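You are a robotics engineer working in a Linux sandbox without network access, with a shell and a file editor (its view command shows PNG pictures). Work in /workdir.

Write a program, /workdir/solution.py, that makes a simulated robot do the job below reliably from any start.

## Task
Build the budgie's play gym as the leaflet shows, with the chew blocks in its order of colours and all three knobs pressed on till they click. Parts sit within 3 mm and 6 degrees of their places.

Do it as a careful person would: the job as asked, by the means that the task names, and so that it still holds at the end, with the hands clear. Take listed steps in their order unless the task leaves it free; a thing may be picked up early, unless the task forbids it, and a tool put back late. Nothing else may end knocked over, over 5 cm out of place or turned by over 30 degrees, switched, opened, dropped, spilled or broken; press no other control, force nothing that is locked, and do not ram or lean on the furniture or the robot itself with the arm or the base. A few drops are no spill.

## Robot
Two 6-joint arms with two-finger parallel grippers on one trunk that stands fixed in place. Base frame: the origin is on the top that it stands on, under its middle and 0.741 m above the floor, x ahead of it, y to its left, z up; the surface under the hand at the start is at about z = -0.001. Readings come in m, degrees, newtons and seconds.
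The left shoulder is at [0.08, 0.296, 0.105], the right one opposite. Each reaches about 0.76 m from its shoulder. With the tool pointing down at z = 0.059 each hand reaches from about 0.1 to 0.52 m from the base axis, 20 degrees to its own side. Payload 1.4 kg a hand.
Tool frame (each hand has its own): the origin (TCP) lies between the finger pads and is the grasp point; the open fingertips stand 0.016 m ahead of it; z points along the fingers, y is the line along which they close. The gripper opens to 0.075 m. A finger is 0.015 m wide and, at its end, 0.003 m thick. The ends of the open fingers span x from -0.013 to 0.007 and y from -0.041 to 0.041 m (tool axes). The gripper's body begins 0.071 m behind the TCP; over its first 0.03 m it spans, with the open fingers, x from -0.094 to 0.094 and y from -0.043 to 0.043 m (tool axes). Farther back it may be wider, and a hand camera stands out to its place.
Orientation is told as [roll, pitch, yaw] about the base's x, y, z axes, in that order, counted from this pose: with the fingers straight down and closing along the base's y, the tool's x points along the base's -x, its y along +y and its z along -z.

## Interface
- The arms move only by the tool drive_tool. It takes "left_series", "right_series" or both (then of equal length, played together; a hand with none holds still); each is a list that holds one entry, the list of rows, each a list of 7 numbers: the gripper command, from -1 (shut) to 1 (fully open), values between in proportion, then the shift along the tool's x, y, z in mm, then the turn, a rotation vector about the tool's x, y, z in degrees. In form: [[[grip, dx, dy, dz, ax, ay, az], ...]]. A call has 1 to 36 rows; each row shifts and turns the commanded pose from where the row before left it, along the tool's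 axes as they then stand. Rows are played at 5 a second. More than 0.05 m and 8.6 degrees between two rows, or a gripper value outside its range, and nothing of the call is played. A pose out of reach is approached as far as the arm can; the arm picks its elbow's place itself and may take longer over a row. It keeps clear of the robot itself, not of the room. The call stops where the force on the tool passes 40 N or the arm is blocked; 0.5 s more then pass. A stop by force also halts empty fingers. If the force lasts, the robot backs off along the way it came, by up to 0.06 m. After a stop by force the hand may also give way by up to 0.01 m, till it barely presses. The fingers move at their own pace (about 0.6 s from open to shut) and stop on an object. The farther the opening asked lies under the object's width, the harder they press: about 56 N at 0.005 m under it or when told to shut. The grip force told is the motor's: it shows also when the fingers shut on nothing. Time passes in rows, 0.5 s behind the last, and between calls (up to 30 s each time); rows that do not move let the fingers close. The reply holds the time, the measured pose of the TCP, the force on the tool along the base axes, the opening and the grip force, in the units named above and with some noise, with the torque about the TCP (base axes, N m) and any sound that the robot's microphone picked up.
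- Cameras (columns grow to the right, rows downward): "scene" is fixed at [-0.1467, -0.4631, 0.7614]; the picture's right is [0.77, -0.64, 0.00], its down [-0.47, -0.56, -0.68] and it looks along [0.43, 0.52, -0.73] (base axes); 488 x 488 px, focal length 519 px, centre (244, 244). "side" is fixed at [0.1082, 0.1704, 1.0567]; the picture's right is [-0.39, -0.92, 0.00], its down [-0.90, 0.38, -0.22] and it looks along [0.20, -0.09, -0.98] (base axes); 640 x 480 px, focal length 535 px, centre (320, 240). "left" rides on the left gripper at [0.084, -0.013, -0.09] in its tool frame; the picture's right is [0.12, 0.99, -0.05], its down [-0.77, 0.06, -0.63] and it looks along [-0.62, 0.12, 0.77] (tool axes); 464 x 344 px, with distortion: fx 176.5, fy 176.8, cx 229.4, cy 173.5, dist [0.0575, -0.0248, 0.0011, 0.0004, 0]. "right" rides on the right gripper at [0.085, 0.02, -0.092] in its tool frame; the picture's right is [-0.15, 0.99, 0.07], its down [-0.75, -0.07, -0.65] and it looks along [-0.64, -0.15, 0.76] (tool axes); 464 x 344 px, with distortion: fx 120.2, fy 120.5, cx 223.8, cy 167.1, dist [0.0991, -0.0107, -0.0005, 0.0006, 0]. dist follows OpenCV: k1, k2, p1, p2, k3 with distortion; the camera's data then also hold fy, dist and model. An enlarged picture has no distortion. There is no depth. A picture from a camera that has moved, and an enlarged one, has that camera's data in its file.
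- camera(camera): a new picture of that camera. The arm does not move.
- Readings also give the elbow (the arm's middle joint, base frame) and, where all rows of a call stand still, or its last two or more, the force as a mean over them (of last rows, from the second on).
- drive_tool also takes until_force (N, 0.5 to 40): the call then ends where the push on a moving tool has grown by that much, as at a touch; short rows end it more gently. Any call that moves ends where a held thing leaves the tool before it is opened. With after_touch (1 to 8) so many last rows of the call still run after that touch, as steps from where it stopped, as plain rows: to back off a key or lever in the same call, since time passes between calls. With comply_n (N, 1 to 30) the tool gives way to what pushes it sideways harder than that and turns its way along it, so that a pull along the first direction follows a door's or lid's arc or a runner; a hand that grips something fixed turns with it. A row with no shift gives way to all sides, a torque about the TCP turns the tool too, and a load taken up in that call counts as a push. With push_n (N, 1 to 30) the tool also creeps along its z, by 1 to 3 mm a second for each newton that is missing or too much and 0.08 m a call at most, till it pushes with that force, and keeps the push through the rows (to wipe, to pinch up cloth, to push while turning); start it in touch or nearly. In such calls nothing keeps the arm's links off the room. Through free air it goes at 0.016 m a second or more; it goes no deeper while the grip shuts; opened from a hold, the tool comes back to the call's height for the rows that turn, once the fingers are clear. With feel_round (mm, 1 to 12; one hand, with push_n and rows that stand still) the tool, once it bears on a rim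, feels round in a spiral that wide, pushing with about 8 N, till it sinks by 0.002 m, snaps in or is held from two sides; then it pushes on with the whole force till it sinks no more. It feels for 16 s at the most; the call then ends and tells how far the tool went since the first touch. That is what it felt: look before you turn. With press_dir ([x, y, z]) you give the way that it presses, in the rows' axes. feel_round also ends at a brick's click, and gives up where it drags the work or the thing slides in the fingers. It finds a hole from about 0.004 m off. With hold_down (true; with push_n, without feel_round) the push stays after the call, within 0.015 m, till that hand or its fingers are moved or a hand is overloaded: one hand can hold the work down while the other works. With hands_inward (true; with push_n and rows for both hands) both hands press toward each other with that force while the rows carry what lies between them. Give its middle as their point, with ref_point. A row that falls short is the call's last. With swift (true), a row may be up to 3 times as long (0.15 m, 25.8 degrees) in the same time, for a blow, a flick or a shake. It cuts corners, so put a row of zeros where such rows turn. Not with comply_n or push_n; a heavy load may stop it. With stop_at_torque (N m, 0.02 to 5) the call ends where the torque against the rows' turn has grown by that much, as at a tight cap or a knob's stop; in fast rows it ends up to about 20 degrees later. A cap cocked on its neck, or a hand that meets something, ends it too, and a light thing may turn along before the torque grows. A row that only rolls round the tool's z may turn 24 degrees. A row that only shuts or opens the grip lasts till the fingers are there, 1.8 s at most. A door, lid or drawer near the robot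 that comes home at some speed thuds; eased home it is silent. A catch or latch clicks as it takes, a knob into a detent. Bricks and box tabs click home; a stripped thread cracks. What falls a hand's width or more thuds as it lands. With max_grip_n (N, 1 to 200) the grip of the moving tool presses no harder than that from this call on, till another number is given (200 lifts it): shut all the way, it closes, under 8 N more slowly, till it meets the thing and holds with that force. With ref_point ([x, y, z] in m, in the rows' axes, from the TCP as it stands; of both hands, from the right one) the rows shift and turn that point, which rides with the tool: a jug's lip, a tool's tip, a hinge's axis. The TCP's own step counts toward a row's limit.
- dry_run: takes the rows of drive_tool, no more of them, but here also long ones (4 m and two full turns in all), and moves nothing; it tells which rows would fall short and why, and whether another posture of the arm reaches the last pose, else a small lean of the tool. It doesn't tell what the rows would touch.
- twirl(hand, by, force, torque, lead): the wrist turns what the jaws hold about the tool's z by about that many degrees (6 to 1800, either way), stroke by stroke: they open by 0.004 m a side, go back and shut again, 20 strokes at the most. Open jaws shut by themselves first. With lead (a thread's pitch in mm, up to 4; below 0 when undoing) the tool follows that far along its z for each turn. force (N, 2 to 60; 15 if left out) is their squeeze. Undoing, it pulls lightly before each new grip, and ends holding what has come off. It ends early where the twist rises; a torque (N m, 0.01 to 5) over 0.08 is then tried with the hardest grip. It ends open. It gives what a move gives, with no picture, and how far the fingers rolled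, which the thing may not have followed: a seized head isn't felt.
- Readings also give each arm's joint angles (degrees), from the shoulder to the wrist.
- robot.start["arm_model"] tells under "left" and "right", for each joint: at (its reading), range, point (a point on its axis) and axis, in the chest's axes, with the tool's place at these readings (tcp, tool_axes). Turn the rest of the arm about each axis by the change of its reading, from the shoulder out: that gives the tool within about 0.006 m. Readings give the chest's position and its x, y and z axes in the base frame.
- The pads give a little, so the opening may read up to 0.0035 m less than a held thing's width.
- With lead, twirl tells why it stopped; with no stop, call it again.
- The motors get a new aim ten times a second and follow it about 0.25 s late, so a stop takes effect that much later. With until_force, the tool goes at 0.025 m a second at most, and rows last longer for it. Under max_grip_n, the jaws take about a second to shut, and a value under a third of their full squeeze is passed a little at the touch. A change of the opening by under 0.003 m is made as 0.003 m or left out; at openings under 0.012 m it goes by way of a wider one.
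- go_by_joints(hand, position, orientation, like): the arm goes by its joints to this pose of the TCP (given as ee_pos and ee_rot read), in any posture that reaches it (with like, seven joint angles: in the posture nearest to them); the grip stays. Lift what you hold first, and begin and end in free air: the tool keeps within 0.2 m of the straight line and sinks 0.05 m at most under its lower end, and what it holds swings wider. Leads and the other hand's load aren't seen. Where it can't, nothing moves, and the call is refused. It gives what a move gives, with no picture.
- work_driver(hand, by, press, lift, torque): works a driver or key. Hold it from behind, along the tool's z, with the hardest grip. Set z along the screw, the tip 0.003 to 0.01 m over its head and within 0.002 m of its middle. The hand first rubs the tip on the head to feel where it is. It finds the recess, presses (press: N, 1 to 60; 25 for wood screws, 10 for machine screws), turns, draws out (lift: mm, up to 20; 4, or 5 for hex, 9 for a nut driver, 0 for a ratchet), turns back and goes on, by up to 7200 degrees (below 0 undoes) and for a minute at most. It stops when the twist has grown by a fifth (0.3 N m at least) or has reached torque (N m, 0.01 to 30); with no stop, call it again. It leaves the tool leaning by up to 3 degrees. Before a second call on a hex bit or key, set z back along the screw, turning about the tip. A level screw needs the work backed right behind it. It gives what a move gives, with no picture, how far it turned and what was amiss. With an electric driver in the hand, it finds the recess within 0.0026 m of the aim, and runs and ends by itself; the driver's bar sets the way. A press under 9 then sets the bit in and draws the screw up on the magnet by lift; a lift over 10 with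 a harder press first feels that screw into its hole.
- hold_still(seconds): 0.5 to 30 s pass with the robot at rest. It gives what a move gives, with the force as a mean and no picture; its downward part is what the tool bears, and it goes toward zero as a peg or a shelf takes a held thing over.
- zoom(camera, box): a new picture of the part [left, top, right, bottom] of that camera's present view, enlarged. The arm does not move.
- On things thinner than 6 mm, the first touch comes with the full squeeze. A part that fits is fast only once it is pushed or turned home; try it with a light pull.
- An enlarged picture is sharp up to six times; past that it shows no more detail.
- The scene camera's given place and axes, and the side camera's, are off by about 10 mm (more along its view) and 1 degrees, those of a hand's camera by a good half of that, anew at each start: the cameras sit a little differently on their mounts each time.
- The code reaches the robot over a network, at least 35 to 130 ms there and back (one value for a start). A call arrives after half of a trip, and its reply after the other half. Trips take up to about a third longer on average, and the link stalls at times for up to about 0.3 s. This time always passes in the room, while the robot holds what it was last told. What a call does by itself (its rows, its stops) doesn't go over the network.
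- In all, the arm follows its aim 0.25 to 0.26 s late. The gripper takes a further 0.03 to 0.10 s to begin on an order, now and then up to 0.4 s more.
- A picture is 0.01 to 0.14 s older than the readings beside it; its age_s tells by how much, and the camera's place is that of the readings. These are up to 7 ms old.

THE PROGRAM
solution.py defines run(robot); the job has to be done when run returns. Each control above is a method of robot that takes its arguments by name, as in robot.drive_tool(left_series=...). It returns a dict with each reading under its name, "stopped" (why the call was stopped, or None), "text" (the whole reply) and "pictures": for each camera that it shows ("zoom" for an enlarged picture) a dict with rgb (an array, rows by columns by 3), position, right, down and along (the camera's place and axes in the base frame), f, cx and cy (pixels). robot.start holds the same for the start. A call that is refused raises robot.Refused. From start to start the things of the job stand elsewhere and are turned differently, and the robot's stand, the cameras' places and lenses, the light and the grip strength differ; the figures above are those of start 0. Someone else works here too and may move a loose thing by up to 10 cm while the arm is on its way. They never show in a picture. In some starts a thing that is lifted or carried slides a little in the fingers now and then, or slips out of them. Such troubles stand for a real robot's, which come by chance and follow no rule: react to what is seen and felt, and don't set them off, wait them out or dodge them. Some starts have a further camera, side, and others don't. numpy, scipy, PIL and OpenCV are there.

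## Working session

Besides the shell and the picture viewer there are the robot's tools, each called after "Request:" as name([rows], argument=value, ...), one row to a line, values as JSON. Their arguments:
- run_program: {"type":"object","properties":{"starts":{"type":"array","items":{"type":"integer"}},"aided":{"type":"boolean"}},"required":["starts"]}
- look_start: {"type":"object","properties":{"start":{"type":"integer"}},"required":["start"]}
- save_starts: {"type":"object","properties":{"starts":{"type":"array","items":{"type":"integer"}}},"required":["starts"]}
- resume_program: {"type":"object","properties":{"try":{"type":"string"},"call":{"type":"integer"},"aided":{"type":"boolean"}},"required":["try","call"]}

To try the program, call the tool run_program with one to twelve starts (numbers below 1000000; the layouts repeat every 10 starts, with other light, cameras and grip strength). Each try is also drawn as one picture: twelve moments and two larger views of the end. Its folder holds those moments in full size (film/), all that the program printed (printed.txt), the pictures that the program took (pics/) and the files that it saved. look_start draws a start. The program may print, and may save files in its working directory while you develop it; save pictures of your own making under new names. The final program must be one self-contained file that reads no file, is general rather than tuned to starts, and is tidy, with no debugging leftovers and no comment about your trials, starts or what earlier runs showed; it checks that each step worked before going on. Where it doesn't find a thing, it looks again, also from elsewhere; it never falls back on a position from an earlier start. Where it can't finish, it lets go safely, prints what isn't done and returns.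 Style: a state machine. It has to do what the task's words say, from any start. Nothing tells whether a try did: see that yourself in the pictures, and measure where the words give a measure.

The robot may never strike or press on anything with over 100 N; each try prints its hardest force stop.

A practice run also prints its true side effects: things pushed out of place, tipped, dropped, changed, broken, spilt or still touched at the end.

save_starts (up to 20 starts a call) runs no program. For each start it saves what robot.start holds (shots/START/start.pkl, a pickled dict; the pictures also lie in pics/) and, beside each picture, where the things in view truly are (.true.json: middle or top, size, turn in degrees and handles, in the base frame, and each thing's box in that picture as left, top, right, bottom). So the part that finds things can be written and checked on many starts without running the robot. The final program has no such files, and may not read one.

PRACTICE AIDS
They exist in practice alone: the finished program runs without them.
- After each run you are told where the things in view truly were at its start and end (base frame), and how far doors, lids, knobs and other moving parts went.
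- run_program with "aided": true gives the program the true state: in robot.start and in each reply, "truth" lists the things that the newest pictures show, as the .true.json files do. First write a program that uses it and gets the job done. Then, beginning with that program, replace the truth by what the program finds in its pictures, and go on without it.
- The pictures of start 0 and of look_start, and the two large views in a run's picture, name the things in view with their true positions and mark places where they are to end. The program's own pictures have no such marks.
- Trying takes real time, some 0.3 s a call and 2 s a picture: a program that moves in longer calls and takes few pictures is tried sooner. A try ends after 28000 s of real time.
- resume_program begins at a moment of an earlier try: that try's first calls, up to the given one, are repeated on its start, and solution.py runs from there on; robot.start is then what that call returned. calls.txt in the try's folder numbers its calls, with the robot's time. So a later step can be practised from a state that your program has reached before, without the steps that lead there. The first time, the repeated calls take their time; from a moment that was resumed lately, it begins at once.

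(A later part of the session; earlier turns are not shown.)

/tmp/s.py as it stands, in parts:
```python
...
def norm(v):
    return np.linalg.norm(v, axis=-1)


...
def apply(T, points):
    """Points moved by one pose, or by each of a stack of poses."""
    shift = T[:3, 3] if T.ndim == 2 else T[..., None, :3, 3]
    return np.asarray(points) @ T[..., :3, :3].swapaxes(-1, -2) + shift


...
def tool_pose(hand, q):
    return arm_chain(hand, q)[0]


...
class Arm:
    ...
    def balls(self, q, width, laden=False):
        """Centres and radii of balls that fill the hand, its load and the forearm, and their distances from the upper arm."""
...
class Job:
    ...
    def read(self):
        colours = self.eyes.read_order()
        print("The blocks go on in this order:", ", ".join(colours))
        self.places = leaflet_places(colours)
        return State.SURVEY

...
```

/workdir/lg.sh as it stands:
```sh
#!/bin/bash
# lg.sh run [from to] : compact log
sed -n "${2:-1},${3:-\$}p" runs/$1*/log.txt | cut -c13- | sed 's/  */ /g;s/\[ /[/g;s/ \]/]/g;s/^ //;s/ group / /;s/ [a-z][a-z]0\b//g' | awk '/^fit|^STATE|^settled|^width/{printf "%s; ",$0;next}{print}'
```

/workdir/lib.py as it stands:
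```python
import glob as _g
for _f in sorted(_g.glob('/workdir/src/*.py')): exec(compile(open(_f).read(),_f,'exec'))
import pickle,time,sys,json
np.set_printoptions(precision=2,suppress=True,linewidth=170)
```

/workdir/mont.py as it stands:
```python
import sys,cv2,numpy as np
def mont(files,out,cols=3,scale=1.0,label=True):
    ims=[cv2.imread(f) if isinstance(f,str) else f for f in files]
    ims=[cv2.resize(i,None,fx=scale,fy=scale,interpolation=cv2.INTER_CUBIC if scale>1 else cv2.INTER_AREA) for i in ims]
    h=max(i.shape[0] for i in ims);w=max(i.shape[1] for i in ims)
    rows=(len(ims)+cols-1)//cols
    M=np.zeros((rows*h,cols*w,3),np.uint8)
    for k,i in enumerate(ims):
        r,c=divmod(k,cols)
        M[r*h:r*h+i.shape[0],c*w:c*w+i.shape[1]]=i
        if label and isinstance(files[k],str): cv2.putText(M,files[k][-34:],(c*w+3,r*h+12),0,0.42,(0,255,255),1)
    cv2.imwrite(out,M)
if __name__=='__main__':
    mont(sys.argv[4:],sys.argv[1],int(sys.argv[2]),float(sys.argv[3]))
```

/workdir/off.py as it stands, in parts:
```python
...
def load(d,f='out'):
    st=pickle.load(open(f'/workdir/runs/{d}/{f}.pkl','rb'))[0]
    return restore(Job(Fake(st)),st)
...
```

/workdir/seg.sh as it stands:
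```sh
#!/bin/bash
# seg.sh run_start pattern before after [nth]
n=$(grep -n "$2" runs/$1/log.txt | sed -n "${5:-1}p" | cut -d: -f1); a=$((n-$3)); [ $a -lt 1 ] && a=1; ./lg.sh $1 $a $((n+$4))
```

```bash
cd /workdir && cat src/k_fitter.py
```

```text
# ---------------------------------------------------------------- handling parts

HOVER, ENTRY = 0.0045, 0.007
SHOULDER_JOINT, FINE_JOINTS = 1, [1, 3, 4, 5]
WIGGLE = turns(Z, 6)[:, :3, 0]
HOOK_WEIGHTS = np.array([1, 1, 0.3, 0.01, 0.04, 0.04])


class Fitter:
    def __init__(self, gauge, planner):
        self.gauge, self.planner, self.world = gauge, planner, gauge.world

    def vantage(self, arm, T):
        """Joint angles a little way back from a tool pose, with the hand as clear of things as it can be."""
        ups, backs = corners((0, 0.015, 0.03), (0.03, 0.045, 0.06), [0]).T[:2]
        q = joints_for(arm.hand, np.array([shifted(T, up * Z) @ pose(-back * Z) for up, back in zip(ups, backs)]))
        gaps = self.world.gaps(arm, q, arm.opening, self.world.obstacles())[0]
        return q[np.argmax(np.minimum(gaps, 0.022) - 0.1 * ups - 0.05 * backs - (arm.room(q) < DEG))]

    def sight(self, arm, part, off):
        """Measures a part that is about to be picked up."""
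        expected = part.T
        if not (self.gauge.group(arm, part.base, part.box, off).share(part) > 0.42 if part.base else self.gauge.loose(arm, part, off)):
            part.T = expected
            raise Lost(part.base or part)
        moved = offset(part.T, expected, part.shape.middle)
        log('  moved',moved/spread(1,1))
        if norm(moved[:3]) > 14 * MM or norm(moved[3:]) > 10 * DEG:
            raise Setback(f"the {part.name} has moved")

    def close_in(self, arm, T):
        """Brings the open fingers to a pose. Where they stay to one side of it, they draw back and aim past it."""
        aim = T
        for attempt in range(3):
            miss = (inverse(T) @ arm.T)[:3, 3]
            if attempt and norm(miss[:2]) > 3 * MM:
                aim = aim @ pose(-0.6 * miss * [1, 1, 0])
                arm.glide(aim @ pose(-0.01 * Z), aim)
            elif norm(miss) > 1.6 * MM:
                arm.glide(aim)
        if norm(offset(arm.T, T)[:3]) > 9 * MM:
            raise Setback("the fingers did not get round the part")

    def pick(self, plan):
        arm, part, to_tool = plan.arm, plan.part, inverse(plan.hold)
        arm.opening = plan.grip.width + PICK_SLACK
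        self.world.go(arm, self.vantage(arm, part.T @ to_tool))
        self.sight(arm, part, 6)
        arm.glide(part.T @ to_tool @ pose(-STANDOFF * Z), part.T @ to_tool)
        self.sight(arm, part, 1.5)
        self.close_in(arm, part.T @ to_tool)
        log('  settled',twist(inverse(part.T@to_tool)@arm.T)/spread(1,1))
        arm.grip(0)
        log('  width %.1f of %.1f'%(arm.width*1e3,plan.grip.width*1e3))
        if abs(arm.width + MM - plan.grip.width) > 3 * MM:
            arm.grip(plan.grip.width + PICK_SLACK)
            raise Setback(f"the fingers missed the {part.name}")
        arm.held, arm.hold, arm.first_hold, part.base, part.seat = part, plan.hold, plan.hold, None, None
        arm.glide(shifted(arm.T, self.planner.rise(part, part.T) * Z))
        self.check_hold(arm)

    def shove(self, part):
        """Pushes a part that can't be gripped where it lies a little way over the table."""
        arm, poses = self.planner.shove(part)
        on_part, arm.opening = inverse(part.T) @ poses, SHOVING_WIDTH
        self.world.go(arm, self.vantage(arm, poses[1]))
        self.sight(arm, part, 6)
        arm.glide(*part.T @ on_part[:2])
        arm.glide(*part.T @ on_part[2:], speed=0.04)
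        stroke = unit(poses[-1, :3, 3] - poses[-2, :3, 3])
        arm.glide(shifted(arm.T, -0.01 * stroke), shifted(arm.T, 0.04 * Z - 0.01 * stroke))
        part.T = shifted(part.T, STROKE * stroke)

    def check_hold(self, arm, views=()):
        """Measures the held part, and tells whether it is seen and whether it still sits about as it did."""
        before = arm.hold
        seen = self.gauge.hold(arm, views)
        log('  hold',seen,twist(arm.hold@inverse(before))/spread(1,1))
        return seen, norm(rotvec(arm.hold @ inverse(before))) < 4 * DEG

    def costs(self, arm, berth):
        return self.planner.rate(arm, arm.held, berth, arm.hold[None], np.array([arm.width]), RELEASE_SLACK)[0]

    def carry(self, arm, berth):
        """Takes the held part to the outer end of the berth's best way, and returns that way's number."""
        for _ in range(3):
            costs = self.costs(arm, berth)
            if feasible := np.isfinite(costs).any():
                self.world.go(arm, joints_for(arm.hand, berth.ways[costs.argmin(), -1] @ inverse(arm.hold)))
            if self.check_hold(arm)[1] and feasible:
                return costs.argmin()
        raise Setback(f"the {arm.held.name} sits badly in the fingers")

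    def look(self, arm, place, number, off=0):
        """Measures the held part against its place, and returns the way to it."""
        part = arm.held
        points = apply(shifted(goal_of(self.world, place), place.depth * self.world.scale * MM * Z), part.shape.box)
        if "post" in place.name:
            points[:, 2] = np.minimum(points[:, 2], points[:, 2].min() + 0.03)
        else:
            points = np.vstack([points, part.box])
        fit = self.gauge.group(arm, self.world.board, points, off)
        needed = [below.part for below in place.supports if off or "knob" in place.name]
        if fit.share(self.world.board, *self.world.riders(self.world.board)) < 0.5 or any(map(fit.lacks, needed)):
            raise Lost(self.world.board)
        if fit.share(part) < 0.66 and not all(self.check_hold(arm, [view for view, body in fit.pairs if body is part])):
            raise Setback(f"the {part.name} is not seen to sit in the fingers as it did")
        way = self.planner.berth_in(place, part).ways[number]
        log('  seen',offset(part.T,way[0])/spread(1,1),TRUE(part))
        return way

    def trim(self, arm, mouth):
        """The turns of the shoulder and the wrist that bring the held part to a pose, and by how much
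        it would miss if the shoulder alone turned."""
        part = arm.held
        foot = np.r_[part.middle[:2], part.box[:, 2].min()]
        levers = np.r_[1, 1, 1, 0.02, 0.02, 0.7 * norm((part.box - foot)[:, :2]).max()]
        wanted = -offset(part.T, mouth, apply(inverse(part.T), foot)) * levers
        J, change = jacobian(arm.hand, arm.q, foot) * levers[:, None], np.zeros(6)
        change[FINE_JOINTS] = np.linalg.lstsq(J[:, FINE_JOINTS], wanted, rcond=None)[0]
        return change, norm((wanted - J[:, SHOULDER_JOINT] * wanted[2] / J[2, SHOULDER_JOINT])[[0, 1, 5]])

    def dip(self, arm, q, distance):
        """The joint angles with the shoulder alone turned till the held part is so much lower."""
        return q - np.eye(6)[SHOULDER_JOINT] * distance / jacobian(arm.hand, q, arm.held.middle)[2, SHOULDER_JOINT]

    def aim(self, arm, place, number, way, bias):
        """Lines the part up just over its place. The big joints move in jerks, so the wrist makes the last corrections."""
        for attempt in range(5):
            hover = self.dip(arm, joints_for(arm.hand, shifted(way[1], bias) @ inverse(arm.hold)), -HOVER)
            for _ in range(2):
                if np.any(np.abs(hover - arm.q)[:3] > 0.45 * DEG) or arm.held.T[2, 3] < way[1, 2, 3] + 1.5 * MM:
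                    arm.glide(tool_pose(arm.hand, hover))
            for _ in range(4 if attempt else 0):
                change, miss = self.trim(arm, shifted(way[1], bias))
                if miss > 0.5 * MM:
                    arm.flex(change[3:])
            way = self.look(arm, place, number)
            log('  miss %.2f'%(1e3*self.trim(arm, shifted(way[1], bias))[1]))
            if self.trim(arm, shifted(way[1], bias))[1] < (0.55 + 0.15 * attempt) * MM:
                break
        return way

    def enter(self, arm, way):
        """Lowers the part into the mouth of its place, rocking it lightly if it stays on the rim."""
        part = arm.held
        commands = arm.commands_for(np.linspace(arm.q, self.dip(arm, arm.q, part.T[2, 3] - way[1, 2, 3] + ENTRY), 5)[1:])[0]
        arm.play(commands)
        log('  entered',offset(part.T,way[1])/spread(1,1))
        if part.T[2, 3] > way[1, 2, 3] - 3 * MM:
            arm.lean(commands[-1], part.middle, [*(2 * WIGGLE), *(3 * WIGGLE[::-1] - 2 * Z), -Z], 1)
            log('  rocked',offset(part.T,way[1])/spread(1,1))
        return part.T[2, 3] < way[1, 2, 3] - 3 * MM

    def push_home(self, arm, place, number, way):
        """Slides the part down to its seat, and tells whether it got there."""
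        part = arm.held
        seat = shifted(way[0], offset(part.T, way[0])[:3] * [0.5, 0.5, 0])
        path = arm.paced(arm.line(seat @ inverse(arm.hold)), 0.04)
        commands = arm.commands_for(path)[0]
        for rows in np.array_split(np.arange(len(path)), 1 + int((part.T[2, 3] - seat[2, 3]) / 0.02)):
            arm.play(commands[rows])
            log('  down',offset(part.T,way[0])/spread(1,1))
            if arm.T[2, 3] > tool_pose(arm.hand, path[rows[-1]])[2, 3] + 0.015:
                return False
        for push, rock in ((3, WIGGLE[:0]), (7, 1.5 * WIGGLE), (14, 2 * WIGGLE[::-1])):
            arm.lean(commands[-1], part.middle, [*(rock - push * Z), -push * Z])
            log('  pushed',offset(part.T,way[0])/spread(1,1))
            arm.relax()
            if -self.look(arm, place, number)[0, 2, 3] + part.T[2, 3] < 2 * MM:
                return True
        return False

    def press_on(self, arm, place, number, way):
        """Presses a knob that sits on its pin harder and harder, and tells whether it clicked."""
        part, clicked = arm.held, arm.clicked
        arm.relax()
        way = self.look(arm, place, number)
        if norm(offset(part.T, way[1])[:2]) > 2 * MM or part.T[2, 3] > way[1, 2, 3] - 2 * MM:
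            return False
        rest = arm.command
        for push in range(4, 40, 4):
            before = part.middle
            if not clicked:
                arm.lean(rest, part.middle, [-push * Z], 3)
                clicked = arm.clicked
                log('  pushed',push,offset(part.T,way[0])/spread(1,1),arm.reply[arm.hand+'_contact_force'],TRUE(part))
            if norm(part.middle - before) > 9 * MM:
                break
        arm.relax()
        self.look(arm, place, number)
        return clicked

    def insert(self, arm, place):
        part = arm.held
        number = self.carry(arm, self.planner.berth_in(place, part))
        way = self.look(arm, place, number, 4)
        for bias in (0 * Z, 0 * Z, *(1.5 * MM * turns(Z, 4)[[0, 2, 1, 3], :3, 0])):
            way = self.aim(arm, place, number, way, bias)
            if self.enter(arm, way) and (self.press_on if "knob" in place.name else self.push_home)(arm, place, number, way):
                return self.leave(arm, place, number)
            arm.relax()
            arm.glide(shifted(arm.T, (way[1, 2, 3] + HOVER - part.T[2, 3]) * Z))
        raise Setback(f"the {part.name} would not go in")

    def steer(self, arm, place, number, stages, tolerance=1.5 * MM, bias=0.0):
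        """Takes the swing through stages of its way and sets its hooks true with the wrist, `bias` toward their tips.
        Returns how far the hooks are off, along the swing's own axes."""
        swing, hooks = arm.held, HOOK_SEAT * self.world.scale * MM * Z

        def miss():
            return twist(inverse(way[stages[-1]] @ pose(hooks - bias * Y)) @ swing.T @ pose(hooks))

        way = self.planner.berth_in(place, swing).ways[number]
        arm.glide(*way[stages] @ pose(-bias * Y) @ inverse(arm.hold), speed=0.05)
        for _ in range(3):
            for _ in range(3):
                if norm(miss() * HOOK_WEIGHTS) > tolerance:
                    arm.correct(swing.T @ pose(hooks), miss(), HOOK_WEIGHTS)
            way = self.look(arm, place, number)
            log('  stage',stages,miss()/spread(1,1))
            if norm(miss() * HOOK_WEIGHTS) < 1.5 * tolerance:
                break
        return miss()[:3]

    def hang(self, arm, place):
        """Brings the swing's hooks round the beam and lets it down. If that fails, they go back the way they came."""
        number = self.carry(arm, self.planner.berth_in(place, arm.held))
        self.look(arm, place, number, 4)
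        try:
            self.steer(arm, place, number, [8], 3 * MM)
            self.steer(arm, place, number, [7, 6, 5, 4], 2 * MM)
            for bias in (0, 2 * MM, -2 * MM):
                self.steer(arm, place, number, [3], bias=bias)
                if self.steer(arm, place, number, [2], 3 * MM, bias)[2] < 5 * MM and self.steer(arm, place, number, [1, 0], MM)[2] < 4 * MM:
                    return self.leave(arm, place, number)
                self.steer(arm, place, number, [2, 3, 4], 3 * MM)
            raise Setback("the swing's hooks would not go round the beam")
        finally:
            if arm.held:
                way = self.planner.berth_in(place, arm.held).ways[number]
                arm.glide(*way[norm(way[:, :3, 3] - arm.held.T[:3, 3]).argmin():] @ inverse(arm.hold), speed=0.05)

    def let_go(self, arm):
        """Opens the fingers as far as they have room, and draws them away."""
        widths = arm.width + MM + RELEASE_SLACK * np.array([1, 1.7, 2.5])
        gaps = self.world.gaps(arm, np.tile(arm.q, (3, 1)), widths, self.world.obstacles())[0]
        arm.held = None
        arm.grip(widths[gaps > min(gaps[0] - 0.1 * MM, 5 * MM)].max())
        self.withdraw(arm)

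    def withdraw(self, arm):
        arm.glide(arm.T @ pose(-STANDOFF * Z), tool_pose(arm.hand, self.vantage(arm, arm.T)))

    def back_off(self, arm):
        """Gets a hand out from among things: backward with open fingers, or straight up with any part but the swing,
        whose hooks could catch on the beam."""
        arm.relax()
        if arm.held and arm.held.name != "swing":
            arm.glide(shifted(arm.T, self.planner.rise(arm.held, arm.held.T) * Z))
        elif not arm.held and min(self.world.gaps(arm, arm.q[None], arm.width, self.world.obstacles())) < 0.015:
            self.world.travel(arm, self.vantage(arm, arm.T))

    def leave(self, arm, place, number):
        """Lets go of a part in its place and checks that it stays there."""
        part = arm.held
        self.let_go(arm)
        if not self.confirm(part, place, number, None if part.name == "swing" else arm):
            raise Setback(f"the {part.name} did not stay in its place")

    def confirm(self, part, place, number=0, arm=None):
        """Looks whether a part sits in a place, and if so counts it as fitted. Else it is loose or lost."""
        host = place.hosts[0][0].part if len(place.hosts) == 1 else self.world.board
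        part.T = goal_of(self.world, place) @ part.kind.symmetries[number % len(part.kind.symmetries)]
        seen = self.gauge.on_seat(part, self.world.board, Link(part, PLAY.get(part.name, SNUG), host), arm)
        if seen and (part.in_place or part.name == "swing"):
            place.part = part
        else:
            part.base, part.seat = None, None
        return place.part is part

    def reach_for(self, part, shift=0 * X):
        """Takes open fingers near a fitted part and measures it. Returns the plan to touch it."""
        plan = self.planner.touch(part, part.home @ pose(shift))
        log('  touch',plan.cost,plan.arm.hand)
        if plan.cost > 14:
            raise Setback(f"there is no room to set the {part.name} true")
        plan.arm.opening = plan.grip.width + PICK_SLACK + 4 * MM
        self.world.go(plan.arm, self.vantage(plan.arm, part.home @ pose(shift) @ inverse(plan.hold)))
        self.sight(plan.arm, part, 5)
        return plan

    def square(self, block):
        """Turns a block square to the board by closing the fingers on it."""
        plan = self.reach_for(block)
        arm, to_tool = plan.arm, inverse(plan.hold)
        arm.glide(block.home @ to_tool @ pose(-STANDOFF * Z), block.home @ to_tool)
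        self.sight(arm, block, 1.5)
        self.close_in(arm, block.home @ to_tool)
        arm.grip(plan.grip.width - 3 * MM)
        self.let_go(arm)

    def sway(self):
        """Where along the board the top of the swing's frame stands. It gives a little when it is pushed."""
        return apply(inverse(self.world.board.T), [part.middle for part in self.world.parts if part.name == "red knob"])[:, 0].mean()

    def centre(self, swing):
        """Slides the swing to the beam's middle: the fingers straddle the beam between the hooks and push one along."""
        way = -np.sign(swing.deviation[0]) * X
        plan = self.reach_for(swing, 0.02 * way)
        arm, opening = plan.arm, plan.arm.opening
        stations = nudges(np.outer(np.arange(0, 0.04, 0.5 * MM), np.r_[way, 0, 0, 0])) @ inverse(plan.hold)
        centres, radii, _ = arm.balls(joints_for(arm.hand, swing.T @ stations), plan.grip.width)
        to_tool = stations[np.argmax(clearance(centres, [swing], radii).min(1) < 4 * MM)]
        arm.glide(swing.T @ to_tool @ pose(-STANDOFF * Z), swing.T @ to_tool)
        self.sight(arm, swing, 1.5)
        self.close_in(arm, swing.T @ to_tool)
        at_rest = self.sway()
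        arm.grip(plan.grip.width)
        for _ in range(8):
            self.sight(arm, swing, 0)
            off = swing.deviation[0] - self.sway() + at_rest
            log('  centring %.1f %.1f'%(off*1e3,self.sway()*1e3),swing.deviation/spread(1,1),offset(arm.T,swing.T@to_tool)/spread(1,1),TRUE(swing),TRUEX())
            if off * way[0] > -0.7 * MM:
                break
            arm.correct(shifted(swing.T, arm.T[:3, 3] - swing.T[:3, 3]), np.clip(off, -3 * MM, 3 * MM) * np.eye(6)[0], HOOK_WEIGHTS)
        arm.grip(opening)
        self.withdraw(arm)

    def set_down(self, arm, spot=None):
        """Lays the held part on the table, at the spot if that suits the way it is held, and as low as the fingertips allow."""
        part, offers = arm.held, []
        for drop, T in itertools.product((0, 7 * MM), [spot] * (spot is not None) + [*self.planner.free_places(part)]):
            offers.append((self.costs(arm, berth := self.planner.berth_at(part, shifted(T, drop * Z))).min() + 2 * drop / MM, berth))
            if offers[-1][0] < 6:
                break
        if not offers:
            raise Setback("there is no free place on the table")
        berth = min(offers, key=lambda offer: offer[0])[1]
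        T = berth.ways[self.carry(arm, berth), 0]
        commands = arm.commands_for(arm.paced(arm.line(T @ inverse(arm.hold)), 0.04))[0]
        arm.play(commands)
        arm.lean(commands[-1], part.middle, [-1.5 * Z])
        arm.relax()
        part.T = T
        self.let_go(arm)

    def lower(self, arm):
        """Lets the held part down onto whatever lies under it."""
        drops = np.arange(0, 0.5, MM)
        points = apply(arm.held.T, arm.held.shape.skin) - drops[:, None, None] * Z
        gaps = np.minimum(clearance(points, self.world.obstacles()), points[..., 2] - self.world.rig.table).min(1)
        arm.glide(shifted(arm.T, -drops[np.argmax(gaps < MM)] * Z))
        self.let_go(arm)
```

```bash
cd /workdir && ./seg.sh 037_start178 "SETBACK" 32 22 1 | cut -c1-400; echo ------; ./seg.sh 037_start170 "SETBACK" 12 28 1 | cut -c1-500
```

```text
miss 0.54
entered [1.16 0.03 -6.34 -0.42 0.25 -0.57]
down [-1.19 -1.11 52.85 -0.59 0.38 -0.4]
down [-0.7 -0.05 29.25 -0.45 0.48 -0.15]
down [1.02 4.24 27.63 1.6 -1.17 0.41]
fit 191 bo80 si62 si65 ru57 ru56 ru53 po75 cu89 bl81; seen [-2.22 -0.41 84.39 -3.44 0.7 -0.02] T[0. 2. -1.] 4
miss 1.11
fit 192 bo72 si62 si62 ru33 ru57 ru72 po33 cu89 bl85; seen [-1.35 0.15 85.88 0.42 -0.5 0.23] T[-0. 2. -1.] 1
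miss 0.61
entered [0.29 2.29 -0.72 0.38 -0.04 0.46]
rocked [5.07 4.49 -0.79 1.33 -0.66 0.76]
fit 193 bo78 si61 si65 ru38 ru43 ru66 po77 cu90 bl84; seen [-1.9 0.6 83.34 -0.12 -0.62 -0.48] T[0. 2. -1.] 1
miss 1.89
fit 194 bo70 si64 si62 ru39 ru65 ru70 po37 cu87 bl83; seen [0.26 1.44 86.27 0.49 -0.42 0.38] T[-1. 2. -0.] 1
miss 0.61
entered [2.39 4.27 0.26 0.59 -0.08 0.92]
rocked [7.59 6.53 0.56 1.29 -0.8 0.99]
fit 195 bo80 si64 si62 ru39 ru66 ru68 po80 cu90 bl85; seen [-2.33 -1.47 83.59 0.33 -0.26 -0.17] T[0. 2. -1.] 1
miss 2.18
fit 196 bo69 si64 si60 ru36 ru56 ru70 po34 cu90 bl83; seen [0.64 -2.1 86.3 0.57 -0.4 0.37] T[0. 3. -0.] 1
miss 1.01
fit 197 bo71 si62 si61 ru30 ru57 ru73 po34 cu88 bl86; seen [-0.34 -1.55 86.48 0.71 -0.29 0.68] T[0. 3. -0.] 1
miss 0.31
entered [1.03 -0.13 -0.03 0.43 0.49 0.81]
rocked [2.95 1.33 0.08 0.88 0.28 1.23]
SETBACK the block would not go in
STATE RECOVER ; STATE SURVEY ; STATE FIT ; fit 198 hold bl85; hold True [-0. -0.03 0.03 -0. -0.06 -0.03]
fit 199 bo87 si60 si70 ru64 ru51 ru53 po69 cu83 bl86; seen [-1.16 2.24 103.42 0.08 -0.48 -0.15] T[-0. 1. -1.] 0
fit 200 bo70 si63 si62 ru40 ru68 ru70 po35 cu88 bl83; seen [1.19 0.11 86.46 0.35 -0.88 0.31] T[-0. 3. -0.] 1
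miss 1.62
fit 201 bo70 si65 si61 ru36 ru59 ru70 po27 cu90 bl83; seen [-0.09 -0.52 83.72 0.23 -0.18 0.21] T[-1. 2. -1.] 0
miss 0.40
entered [0.49 0.19 -0.22 0.09 0.09 0.31]
rocked [5.68 0.82 -0.31 0.61 -0.53 0.06]
fit 202 bo81 si63 si55 ru46 ru68 ru62 po68 cu89 bl83; seen [-1.89 -1.59 84.08 -0.01 -0.28 -0.77] T[0. 3. -2.] 0
miss 2.27
fit 203 bo80 si66 si55 ru44 ru60 ru63 po68 cu89 bl86; seen [0.07 -0.52 84.98 -0.09 -1.02 -0.94] T[1. 3. -2.] 1
miss 0.62
entered [0.04 -0.57 -4.11 -0.73 -0.05 -0.86]
------
down [-0.4 1.5 0.18 0.17 0.28 0.08]
pushed [-0.47 2.36 0.14 0.05 0.12 0.18]
fit 252 bo94 si52 si88 ru61 ru76 ru85 po84 bl85 bl85 bl84 bl92 kn97 po89; seen [0.34 0.33 0.45 -0.19 -0.76 0.08] T[0. -0. -0.] 1
fit 253 bo91 si79 si78 ru55 ru54 ru78 po83 po85 bl84 bl85 bl82 bl90 cu86 kn97; sits 0.85 [-0.27 -0.17 0.09 0.01 -0.03 0.01] T[-0. -1. -1.] 0
STATE CHOOSE ck734; PLACE beam left 9.2 
STATE PICK ; fit 254 loose be88; moved [-2.47 -5.32 3.59 0.05 0.51 1.04]
HALT ["left hand out of reach, approached as far as the arm can: row 4 (row 4: the arm would meet the robot's body; short by 0.01 m and 0.0 degrees)"] [23.24 -13.94 143.12 43.02 18.81 25.98] [25.12 -17. 139.7 49.56 19.67 28.44]
SETBACK a pose was out of reach
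STATE RECOVER ; anchor False [0.05 0.06 -0.08 0.21 0.06 0.18]
STATE SURVEY ; STATE CHOOSE ck742; PLACE beam left 6.6 
STATE PICK ; HALT ["left hand out of reach, approached as far as the arm can: row 12 (row 12: the arm would meet the robot's body; short by 0.003 m and 2.0 degrees)"] [40.99 -16.93 141.9 51.86 35.71 40.38] [39.89 -17.8 139.32 53.77 32.31 38.44]
SETBACK a pose was out of reach
STATE RECOVER ; anchor False [-0.03 -0.08 0.02 -0.25 -0.11 -0.24]
STATE SURVEY ; STATE CHOOSE ck748; PLACE beam left 6.3 
STATE PICK ; fit 255 loose be88; moved [1.12 2.34 -0.1 -0.01 0.03 0.16]
fit 256 loose be88; moved [-1.11 -0.88 0.53 0.03 0.24 -0.3]
settled [2.62 -0.76 -5.26 -0.06 0.87 -0.83]; width 10.6 of 12.3; fit 257 hold be87; hold True [-1.74 0.01 3. 0.15 -0.67 -0.18]
STATE FIT ; fit 258 hold be81; hold True [0. 0.11 0.19 0.23 -0.05 -0.06]
fit 259 bo88 si83 si78 ru84 ru72 ru83 po83 po82 be86; seen [-0.02 -0.68 39.61 0.56 0.48 0.03] T[-0. 1. -1.] 1
fit 260 bo83 si85 si77 ru84 ru71 ru85 po88 po86 be82; 
```

```bash
cd /workdir && cat src/j_gauge.py src/f_parts.py
```

```text
# ---------------------------------------------------------------- measuring at close range

def level_frame(body, point):
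    """Level axes at a point, told in a body's frame."""
    return inverse(body.T) @ pose(point)


def grip_link(arm):
    """How a held part may sit: it can slide and swivel between the pads, and a bar can also roll."""
    room = leeway((1.2, 0.3, 1.2), (0.35, 1.5, 0.35), inverse(arm.hold))
    roll = np.r_[0, 0, 0, X] * 3 * DEG * (arm.held.name in ("beam", "swing"))
    slid = twist(inverse(arm.T) @ arm.held.T @ inverse(arm.first_hold)) * [1, 0, 1, 0, 1, 0]
    return Link(arm.held, np.linalg.cholesky(room @ room.T + np.outer(roll, roll)), mean=arm.T @ pose(slid[:3], slid[3:]) @ arm.first_hold)


SIGHTED = {"ladder side": 0.42}  # seen edge-on, it shows less of its outline than other parts


class Gauge:
    """Measures with a hand's camera. The tool's pose counts as exact, so things end where they lie as seen from it."""

    def __init__(self, eyes):
        self.eyes, self.world = eyes, eyes.world

    def loose(self, arm, part, off):
        """Measures a part that lies by itself, about `off` millimetres from where it is thought to be."""
        view, others = self.eyes.snap(arm.hand, part.box, (10 + 2 * off) * MM), self.world.standing()
        level = level_frame(part, part.middle)
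        turn = 1 if abs(part.T[2, 2]) < 0.9 or len(part.kind.symmetries) < 24 else 0.01
        expected, best = part.T, (0, part.T)
        for off in (off, off, 1.5 * off):
            search([(view, part)], part, [expected], leeway((off, off, off / 3), (0, 0, off * turn), level), others)
            share = Fit([(view, part)], [Link(part, leeway(2, (0.4, 0.4, 2 * turn), level))], others).share(part)
            best = max(best, (share, part.T), key=lambda entry: entry[0])
            if share > 0.7:
                break
        part.T = best[1]
        return best[0] > SIGHTED.get(part.name, 0.55)

    def hold(self, arm, views=()):
        """Measures how the part sits in the fingers, even if it has slid, in the given views or a new one."""
        part, others, best = arm.held, self.world.standing(), (0.5, None)
        pairs = [(view, part) for view in views or [self.eyes.snap(arm.hand, part.box, 0.02)]]
        for slide, swivel in ((0, 0), (2, 3), (5, 10), (10, 25)):
            if slide:
                search(pairs, part, [arm.T @ arm.hold], leeway((slide, 0, slide), (0, swivel, 0), inverse(arm.hold)), others)
            share = Fit(pairs, [grip_link(arm)], others).share(part)
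            best = max(best, (share - slide ** 0.5 / 20, part.T), key=lambda entry: entry[0])
            if best[0] > 0.8:
                break
        if best[1] is not None:
            arm.hold = inverse(arm.T) @ best[1]
        part.T = arm.T @ arm.hold
        return best[1] is not None

    def second_views(self, points, others):
        """Close pictures of points over the board by those fixed cameras that can see them, each with its camera's link."""
        board, eyes = self.world.board, self.eyes
        for camera in eyes.fixed:
            frame, T = eyes.frames[camera], eyes.fixed_pose(camera)
            arms = [body for arm in self.world.arms.values() for body in arm.bodies()]
            if camera in self.world.rig.sightings and hidden_by(arms + FIXTURES, T[:3, 3], points).mean() < 0.6:
                view = eyes.snap(camera, points, 0.04)
                frame.T = board.T @ inverse(self.world.rig.board) @ T
                yield view, Link(frame, leeway(2, 0.3, level_frame(frame, points.mean(0))), board)

    def group(self, arm, base, points, off=0, unsure=None):
        """Measures the board or the rack, all that it carries and the part in the hand, most closely near the points.
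        The base may be `off` millimetres away, and the part `unsure` may sit farther from its seat than usual."""
        world, held = self.world, [arm.held] if arm.held else []
        views = [self.eyes.snap(arm.hand, base.box, 0.02), self.eyes.snap(arm.hand, points, 0.015)]
        riders, level, others = world.riders(base), level_frame(base, points.mean(0)), world.standing() + held
        if arm.held:
            arm.held.T = arm.T @ arm.hold
        if off:
            search([(views[0], body) for body in (base, *riders)], base, [base.T], leeway((off, off, 2), (0.7, 0.7, off / 3), level), others, 300)
        links = [Link(base, leeway((3, 3, 2), 1, level), mean=levelled(base.T, world.rig.table))]
        links += [part.seat for part in riders] + [grip_link(arm) for _ in held]
        for view, link in self.second_views(points, others) if base is world.board else ():
            views.append(view)
            links.append(link)
        if unsure:
            search([(view, unsure) for view in views[:2]], unsure, [unsure.T], 1.5 * unsure.seat.leeway, others)
        fit = Fit(list(itertools.product(views, (base, *riders, *held))), links, others, (0.6, 0.3, 0.1, 0))
        if arm.held:
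            arm.hold = inverse(arm.T) @ arm.held.T
        return fit

    def missing(self, base):
        """Looks the board or the rack over from several sides, and returns those of it and its riders that aren't there."""
        group = [base, *self.world.riders(base)]
        points, best = np.array([body.middle for body in group] + [*base.box]), {}
        for _ in range(4):
            fit = self.group(self.world.arms[self.eyes.face(points)], base, points, 8)
            best |= {body: max(fit.share(body), best.get(body, 0)) for body in group if len(fit.hits(body)) > 40}
            unseen = [body.box for body in group if best.get(body, 0) < 0.6]
            if not unseen:
                break
            points = np.vstack(unseen)
        return [body for body, share in best.items() if share < (0.6 if body is base else 0.45)]

    def on_seat(self, part, base, seat, arm=None):
        """Whether a part is seen at a seat on the board or the rack, by the given arm from where it is or else from elsewhere.
        If so, it rides there from now on. If not, it is lost."""
        part.base, part.seat, best = base, seat, 0
        try:
            for look in range(3):
                part.T, far = part.home, look > 0 or arm is None
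                viewer = self.world.arms[self.eyes.face(part.box)] if far else arm
                share = self.group(viewer, base, part.box, 5 * far, part if far else None).share(part)
                log('  sits %.2f'%share,part.deviation/spread(1,1),TRUE(part))
                best = max(best, share)
                if share > 0.6 and part.in_place:
                    break
        finally:
            if best <= 0.58:
                part.T, part.base, part.seat = None, None, None
        return part.T is not None


# ---------------------------------------------------------------- the things on the table, and how they can be gripped

UPRIGHT = np.eye(4)
LEANS = (-33, -22, -11, 0, 10, 20, 30, 38, 45)
STEEP_LEANS = (-60, -45, 53, 62, 75)


@dataclass
class Grip:
    T: np.ndarray  # the tool's pose on the part
    width: float
    cost: float


def pinches(scale, point, across, down, width, depth, leans=LEANS, cants=(0,), cost=0.0):
    """Grips that close along `across` on a point, with the fingertips `depth` farther down than it.
    They lean about the closing line; on a round rod they may also cant about the rod."""
    grips = []
    for lean, cant in itertools.product(np.multiply(leans, DEG), np.multiply(cants, DEG)):
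        spare = depth * scale - 6 * abs(np.sin(lean)) - width / 2 * abs(np.sin(cant))
        overlap = np.clip(spare / max(np.cos(lean), 0.5), 3, 15)
        T = frame_from(np.multiply(point, scale * MM), across, down) @ spin(X, cant) @ spin(Y, -lean)
        awkward = cost + 0.8 * (lean - 10 * DEG) ** 2 + 8 * cant ** 2
        grips.append(Grip(T @ pose((-MM, 0, (overlap - 16) * MM)), width * scale * MM, awkward))
    return grips


class Kind:
    """What things of one kind share. Of the ways that it may rest on a level top, the first is the usual one;
    `patch` is the size in square millimetres that its colour shows in a picture, around the point `anchor`,
    `mark` is the piece of it that is looked for first, and `touches` are the grips that set it true once it is fitted."""

    def __init__(self, scale, pieces, patch, symmetries=(UPRIGHT,), rests=(UPRIGHT,), grips=(), touches=(), anchor=None, mark=None):
        self.shape, self.mark, self.patch = Shape(pieces, scale), Shape(mark or pieces, scale), patch * MM ** 2
        self.symmetries, self.grips, self.touches = np.array(symmetries), sum(grips, []), sum(touches, [])
        self.anchor = self.shape.middle if anchor is None else np.multiply(anchor, scale * MM)
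        self.rests = [shifted(T, -np.r_[apply(T, self.anchor)[:2], apply(T, self.shape.points)[:, 2].min()]) for T in rests]


def kit(s):
    """The kinds of things by name, at the scale s."""
    lying, over, all_round, ways = spin(X, np.pi / 2), spin(X, np.pi), turns(Z, 24), (1, -1)
    every_lean, high_leans = LEANS + STEEP_LEANS, (-60, -30, -15, 0, 10, 20, 30, 40, 50, 60, 75, 90)
    slanting = (-75, -60, -45, -30, 30, 45, 53, 62, 75)

    def knob(radius, height):
        grips = [pinches(s, (0, 0, 0.5 * height), Y, -Z, 2 * radius, 0.5 * height - 3, every_lean),
                 pinches(s, (0, 0, 0.4 * height), Y, Z, 2 * radius, 7, (-45, -30, 40, 50, 60), cost=1)]
        return Kind(s, knob_pieces(radius, height), 3.6 * radius ** 2, all_round, (UPRIGHT, lying, over), grips)

    return {
        "board": Kind(s, board_pieces(), 36000, anchor=(0, 0, 24)),
        "rack": Kind(s, rack_pieces(), 15000, anchor=(0, -2, 18), mark=rack_pieces()[:1]),
        "leaflet": Kind(1, leaflet_pieces(), 5500, anchor=apply(PAGE, (120.7, 45, 0)), mark=plan_pieces()),
        "ball": Kind(1, ball_pieces(), 3200, all_round, anchor=(0, 0, 35)),
        "ladder side": Kind(s, side_pieces(), 4500, rests=(lying, inverse(lying), UPRIGHT), anchor=(10, 0, 32), grips=[
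            *(pinches(s, (33, 0, 66), way * Y, -Z, 9.8, 10, every_lean) for way in ways),
            *(pinches(s, (35.9, 0, 76), way * X, -Z, 35.8, 12, every_lean, cost=0.3) for way in ways)]),
        "rung": Kind(s, rung_pieces(), 900, products(all_round, turns(Y, 2)), (lying,), [
            pinches(s, (0, 0, -z), X, -Y, 14, 5.5, cost=z / 40) for z in (2, 7, 12)]),
        "chew post": Kind(s, post_pieces(116.5, 34), 1300, all_round, (lying,), [
            *(pinches(s, (0, 0, z), Y, -Z, 10, 14, high_leans, cost=z / 100) for z in (65, 85, 103)),
            pinches(s, (0, 0, 70), Y, -Z, 10, 8, (-75, -60, 60, 75), cost=1.5)]),
        "swing post": Kind(s, post_pieces(192, 170), 3000, all_round, (lying,), [
            *(pinches(s, (0, 0, z), Y, -Z, 18, 14, high_leans, cost=z / 100) for z in (100, 120, 140, 158)),
            pinches(s, (0, 0, 110), Y, -Z, 18, 8, (-75, -60, 60, 75, 90), cost=2)]),
        "cup": Kind(s, cup_pieces(), 1100, all_round, (UPRIGHT, lying, over), [
            pinches(s, (0, 0, 27), Y, -Z, 44, 11, every_lean), pinches(s, (0, 0, 10), Y, Z, 44, 11, every_lean, cost=1)]),
        "block": Kind(s, pierced_pieces(0, 30, 18), 1000, products(turns(Z, 4), turns(X, 2)), (UPRIGHT, lying), [
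            pinches(s, (0, 0, 3), Y, -Z, 30, 9, every_lean)], [pinches(s, (0, 0, 0), Y, -Z, 30, 9, slanting)]),
        "purple knob": knob(10, 20.5),
        "red knob": knob(12, 24),
        "beam": Kind(s, beam_pieces(), 2300, products(turns(Z, 2), turns(X, 2)), (UPRIGHT, lying), [
            pinches(s, (x, 0, 0), Y, -Z, 12, 5, cants=(-18, -9, 0, 9, 18), cost=abs(x) / 15) for x in (0, 25)]),
        "swing": Kind(s, swing_pieces(), 1100, rests=(spin(X, -86.5 * DEG), spin(X, 87.4 * DEG)), anchor=(0, 0, 0), grips=[
            pinches(s, (x, 0, 0), way * Z, face * Y, 14, 5.5, (-20, 0, 15, 30), (-22, 0, 22), abs(x) / 60)
            for way in ways for face in ways for x in (-20, 0, 20)], touches=[
            pinches(s, (0, 0, HOOK_SEAT), way * Y, -Z, 15, 12, cants=(-30, -15, 0, 15, 30)) for way in ways])}


class Thing(Body):
    """A thing of the job. Its pose is None while it is not found; `base` is the board or rack that carries it,
    `seat` tells how it sits there, and `stall` is its seat on the rack. `missed_at` lists where it was expected and not seen."""

    def __init__(self, name, colour):
        super().__init__(name, None, colour=colour)
        self.kind, self.base, self.seat, self.stall, self.missed_at = None, None, None, None, []

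    @property
    def home(self):
        return self.seat.parent.T @ self.seat.mean

    @property
    def deviation(self):
        return offset(self.seat.relative(), self.seat.mean, self.shape.middle)

    @property
    def in_place(self):
        return norm(self.deviation[:3]) < 3 * MM and norm(self.deviation[3:]) < 6 * DEG

    @property
    def needs_truing(self):
        """Whether it is a block that has turned on its post, or the swing and has slid along its beam."""
        return self.name == "block" and abs(self.deviation[5]) > 4.3 * DEG or self.name == "swing" and abs(self.deviation[0]) > 1.7 * MM


# How loosely a part sits where it belongs.
PLAY = {"ladder side": leeway(0.4, (1.5, 0.2, 0.3)), "rung": leeway((0.6, 0.6, 2), 0.7), "block": leeway(0.5, (0.5, 0.5, 6)),
        "beam": leeway((1.5, 1.5, 0.5), (2, 0.3, 1)), "swing": leeway((3, 1, 0.7), (2, 0.5, 0.7), pose(HOOK_SEAT * MM * Z))}
SNUG = leeway((0.3, 0.3, 0.5), 0.6)
BLOCK_COLOURS = ("blue", "orange", "green", "pink")
THINGS = ([("board", "wood"), ("rack", "rack"), ("leaflet", None), ("ball", "lime")]
          + [("ladder side", "green")] * 2 + [("rung", "wood")] * 3 + [("swing post", "wood")] * 2 + [("red knob", "red")] * 2
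          + [("block", colour) for colour in BLOCK_COLOURS]
          + [("chew post", "wood"), ("beam", "wood"), ("cup", "white"), ("purple knob", "purple"), ("swing", "yellow")])
```

```bash
cd /workdir && grep -n "def choose_rest" -A16 src/h_eyes.py; grep -n "def park" -A8 src/g_space.py; grep -n "def posture" -A12 src/*.py; ls runs/037_start179; tail -3 runs/037_start179/calls.txt | cut -c1-300
```

```text
231:    def choose_rest(self, arm):
232-        """Picks the resting posture in which an arm hides least of the gym from the fixed cameras."""
233-        board, q = self.world.board, np.array([posture(arm.hand, *rest) for rest in RESTS])
234-        points = apply(board.T, corners((-0.1, 0, 0.1), (-0.07, 0, 0.07), (0.03, 0.12)))
235-        hidden = [np.mean([hidden_by(arm.bodies(rest), self.fixed_pose(camera)[:3, 3], points) for camera in self.fixed]) for rest in q]
236-        cramped = self.world.gaps(arm, q, WIDE_OPEN, self.world.obstacles())[0] < 0.035
237-        self.world.rest[arm.hand] = q[np.argmin(hidden + 2 * cramped + 0.01 * np.arange(len(q)))]
238-
239-    def calibrate_mount(self, arm):
240-        """Finds where the camera sits on the hand from how it sees the fingers."""
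241-        camera, pairs = Frame(arm.told_mount), []
242-        for opening in (0.016, 0.04, WIDE_OPEN):
243-            arm.grip(opening)
244-            reach = arm.width / 2 + 0.025
245-            view = self.snap(arm.hand, apply(arm.T, corners((-0.03, 0.015), (-reach, reach), (-0.035, 0.03))))
246-            view.frame, view.mount, view.blockers = camera, UPRIGHT, arm.gripper(UPRIGHT)
247-            pairs += [(view, finger) for finger in view.blockers[:2]]
99:    def park(self, arm):
100-        self.travel(arm, self.rest[arm.hand])
101-
102-    def go(self, arm, goal):
103-        self.park(self.other(arm))
104-        self.travel(arm, goal)
105-
106-
107-class Route:
src/g_space.py:12:def posture(hand, bearing, radius, height, lean):
src/g_space.py-13-    """Joint angles for a tool that leans outward; the bearing counts away from the other arm."""
src/g_space.py-14-    base = pose(ARM_BASE[hand] * [1, 1, 0], np.sign(ARM_BASE[hand][1]) * bearing * DEG * Z)
src/g_space.py-15-    return joints_for(hand, base @ pose((radius, 0, height), (180 - lean) * DEG * Y))
src/g_space.py-16-
src/g_space.py-17-
src/g_space.py-18-def clearance(centres, obstacles, radii=0.0):
src/g_space.py-19-    """The gap between each ball or point and the nearest obstacle, up to 4 cm."""
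src/g_space.py-20-    flat, radii = centres.reshape(-1, 3).T.copy(), np.broadcast_to(radii, centres.shape[:-1]).ravel()
src/g_space.py-21-    gaps, low, high = np.full(len(radii), 0.04), (flat - radii).min(1), (flat + radii).max(1)
src/g_space.py-22-    for body in obstacles:
src/g_space.py-23-        shape, middle = body.shape, body.middle
src/g_space.py-24-        if norm(np.clip(middle, low, high) - middle) < shape.radius + 0.05:
calls.txt
ck1047.pkl
ck128.pkl
ck197.pkl
ck247.pkl
ck277.pkl
ck307.pkl
ck334.pkl
ck382.pkl
ck420.pkl
ck497.pkl
ck529.pkl
ck563.pkl
ck613.pkl
ck661.pkl
ck704.pkl
ck769.pkl
ck802.pkl
ck913.pkl
ck958.pkl
ck974.pkl
film
film.png
fits
follow.txt
log.txt
pics
printed.txt
solution.py
1060 1204.8 s zoom
1061 1204.9 s zoom
1062 1209.5 s drive_tool
```

```bash
cd /workdir && grep -n "^RESTS" -A2 src/*.py; cat off.py; cat > rest.py <<'E'
import glob,sys
exec(open('off.py').read())
for d in sorted(glob.glob('runs/037_*')):
    cks=sorted(glob.glob(d+'/ck*.pkl'),key=lambda p:int(p.split('ck')[-1][:-4]))
    job=load(d,cks[-1].split('/')[-1][:-4])
    if isinstance(job,tuple): job=job[0]
    w=job.world
    pts=np.vstack([apply(t.T,t.shape.skin) for t in w.parts+[w.board]])
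    out=[]
    for a in w.arms.values():
        q=w.rest[a.hand];c,r,_=a.balls(q[None],0.075)
        g=(norm(c[0][:,None]-pts[None])-np.broadcast_to(r,c.shape[:2])[0][:,None]).min()
        out.append('%s tcp %s gap tcp %.0f, arm %.0f'%(a.hand,tool_pose(a.hand,q)[:3,3].round(2),1e3*norm(pts-tool_pose(a.hand,q)[:3,3]).min(),1e3*g))
    print(d,out)
E
python3 rest.py
```

```text
src/g_space.py:9:RESTS = [(bearing, *reach) for bearing in (30, 50, 70) for reach in ((0.18, 0.3, 42), (0.18, 0.22, 25), (0.28, 0.24, 25))]
src/g_space.py-10-
src/g_space.py-11-
import os
os.environ["OMP_NUM_THREADS"]=os.environ["OPENBLAS_NUM_THREADS"]="1"
exec(open('/workdir/lib.py').read())
from mont import mont
import glob,os,pickle,json,sys,time
class Fake:
    def __init__(s,st):
        s.start=dict(pickle.load(open('/workdir/shots/0/start.pkl','rb')));s.start['pictures']=st['lenses']
exec(open('/workdir/ckpt.py').read())
def log(*a): print(*a)
def TRUE(p): return ''
def load(d,f='out'):
    st=pickle.load(open(f'/workdir/runs/{d}/{f}.pkl','rb'))[0]
    return restore(Job(Fake(st)),st)
def pic(f):
    p=json.load(open(f.replace('.png','.json')));p['rgb']=cv2.imread(f)[:,:,::-1].copy();return p
def overlay(view,bodies,others=()):
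    im=view.rgb[:,:,::-1].copy()
    for b in bodies:
        if b.T is None: continue
        for p in outline(view,b,others,count=160).pixels: cv2.circle(im,tuple(np.rint(p*8).astype(int)),6,(255,255,0),-1,cv2.LINE_AA,3)
    return imTraceback (most recent call last):
  File "/workdir/rest.py", line 5, in <module>
    job=load(d,cks[-1].split('/')[-1][:-4])
  File "<string>", line 13, in load
FileNotFoundError: [Errno 2] No such file or directory: '/workdir/runs/runs/037_start170/ck930.pkl'
```

```bash
cd /workdir && sed -i 's/job=load(d,/job=load(d[5:],/' rest.py && python3 rest.py
```

```text
runs/037_start170 ['left tcp [0.22 0.39 0.3 ] gap tcp 272, arm 234', 'right tcp [ 0.3  -0.44  0.24] gap tcp 522, arm 420']
runs/037_start171 ['left tcp [0.22 0.39 0.3 ] gap tcp 543, arm 485', 'right tcp [ 0.18 -0.44  0.3 ] gap tcp 303, arm 264']
runs/037_start172 ['left tcp [0.22 0.39 0.3 ] gap tcp 314, arm 271', 'right tcp [ 0.22 -0.39  0.3 ] gap tcp 374, arm 319']
runs/037_start173 ['left tcp [0.22 0.39 0.3 ] gap tcp 295, arm 252', 'right tcp [ 0.22 -0.39  0.3 ] gap tcp 413, arm 372']
runs/037_start174 ['left tcp [0.22 0.39 0.3 ] gap tcp 264, arm 227', 'right tcp [ 0.3  -0.44  0.24] gap tcp 517, arm 453']
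runs/037_start175 ['left tcp [0.22 0.39 0.3 ] gap tcp 304, arm 251', 'right tcp [ 0.22 -0.39  0.3 ] gap tcp 434, arm 342']
runs/037_start176 ['left tcp [0.22 0.39 0.3 ] gap tcp 507, arm 449', 'right tcp [ 0.22 -0.39  0.3 ] gap tcp 232, arm 194']
runs/037_start177 ['left tcp [0.22 0.39 0.3 ] gap tcp 290, arm 247', 'right tcp [ 0.22 -0.39  0.3 ] gap tcp 425, arm 384']
runs/037_start178 ['left tcp [0.22 0.39 0.3 ] gap tcp 312, arm 271', 'right tcp [ 0.3  -0.44  0.24] gap tcp 468, arm 421']
runs/037_start179 ['left tcp [0.22 0.39 0.3 ] gap tcp 480, arm 395', 'right tcp [ 0.22 -0.39  0.3 ] gap tcp 218, arm 178']
```

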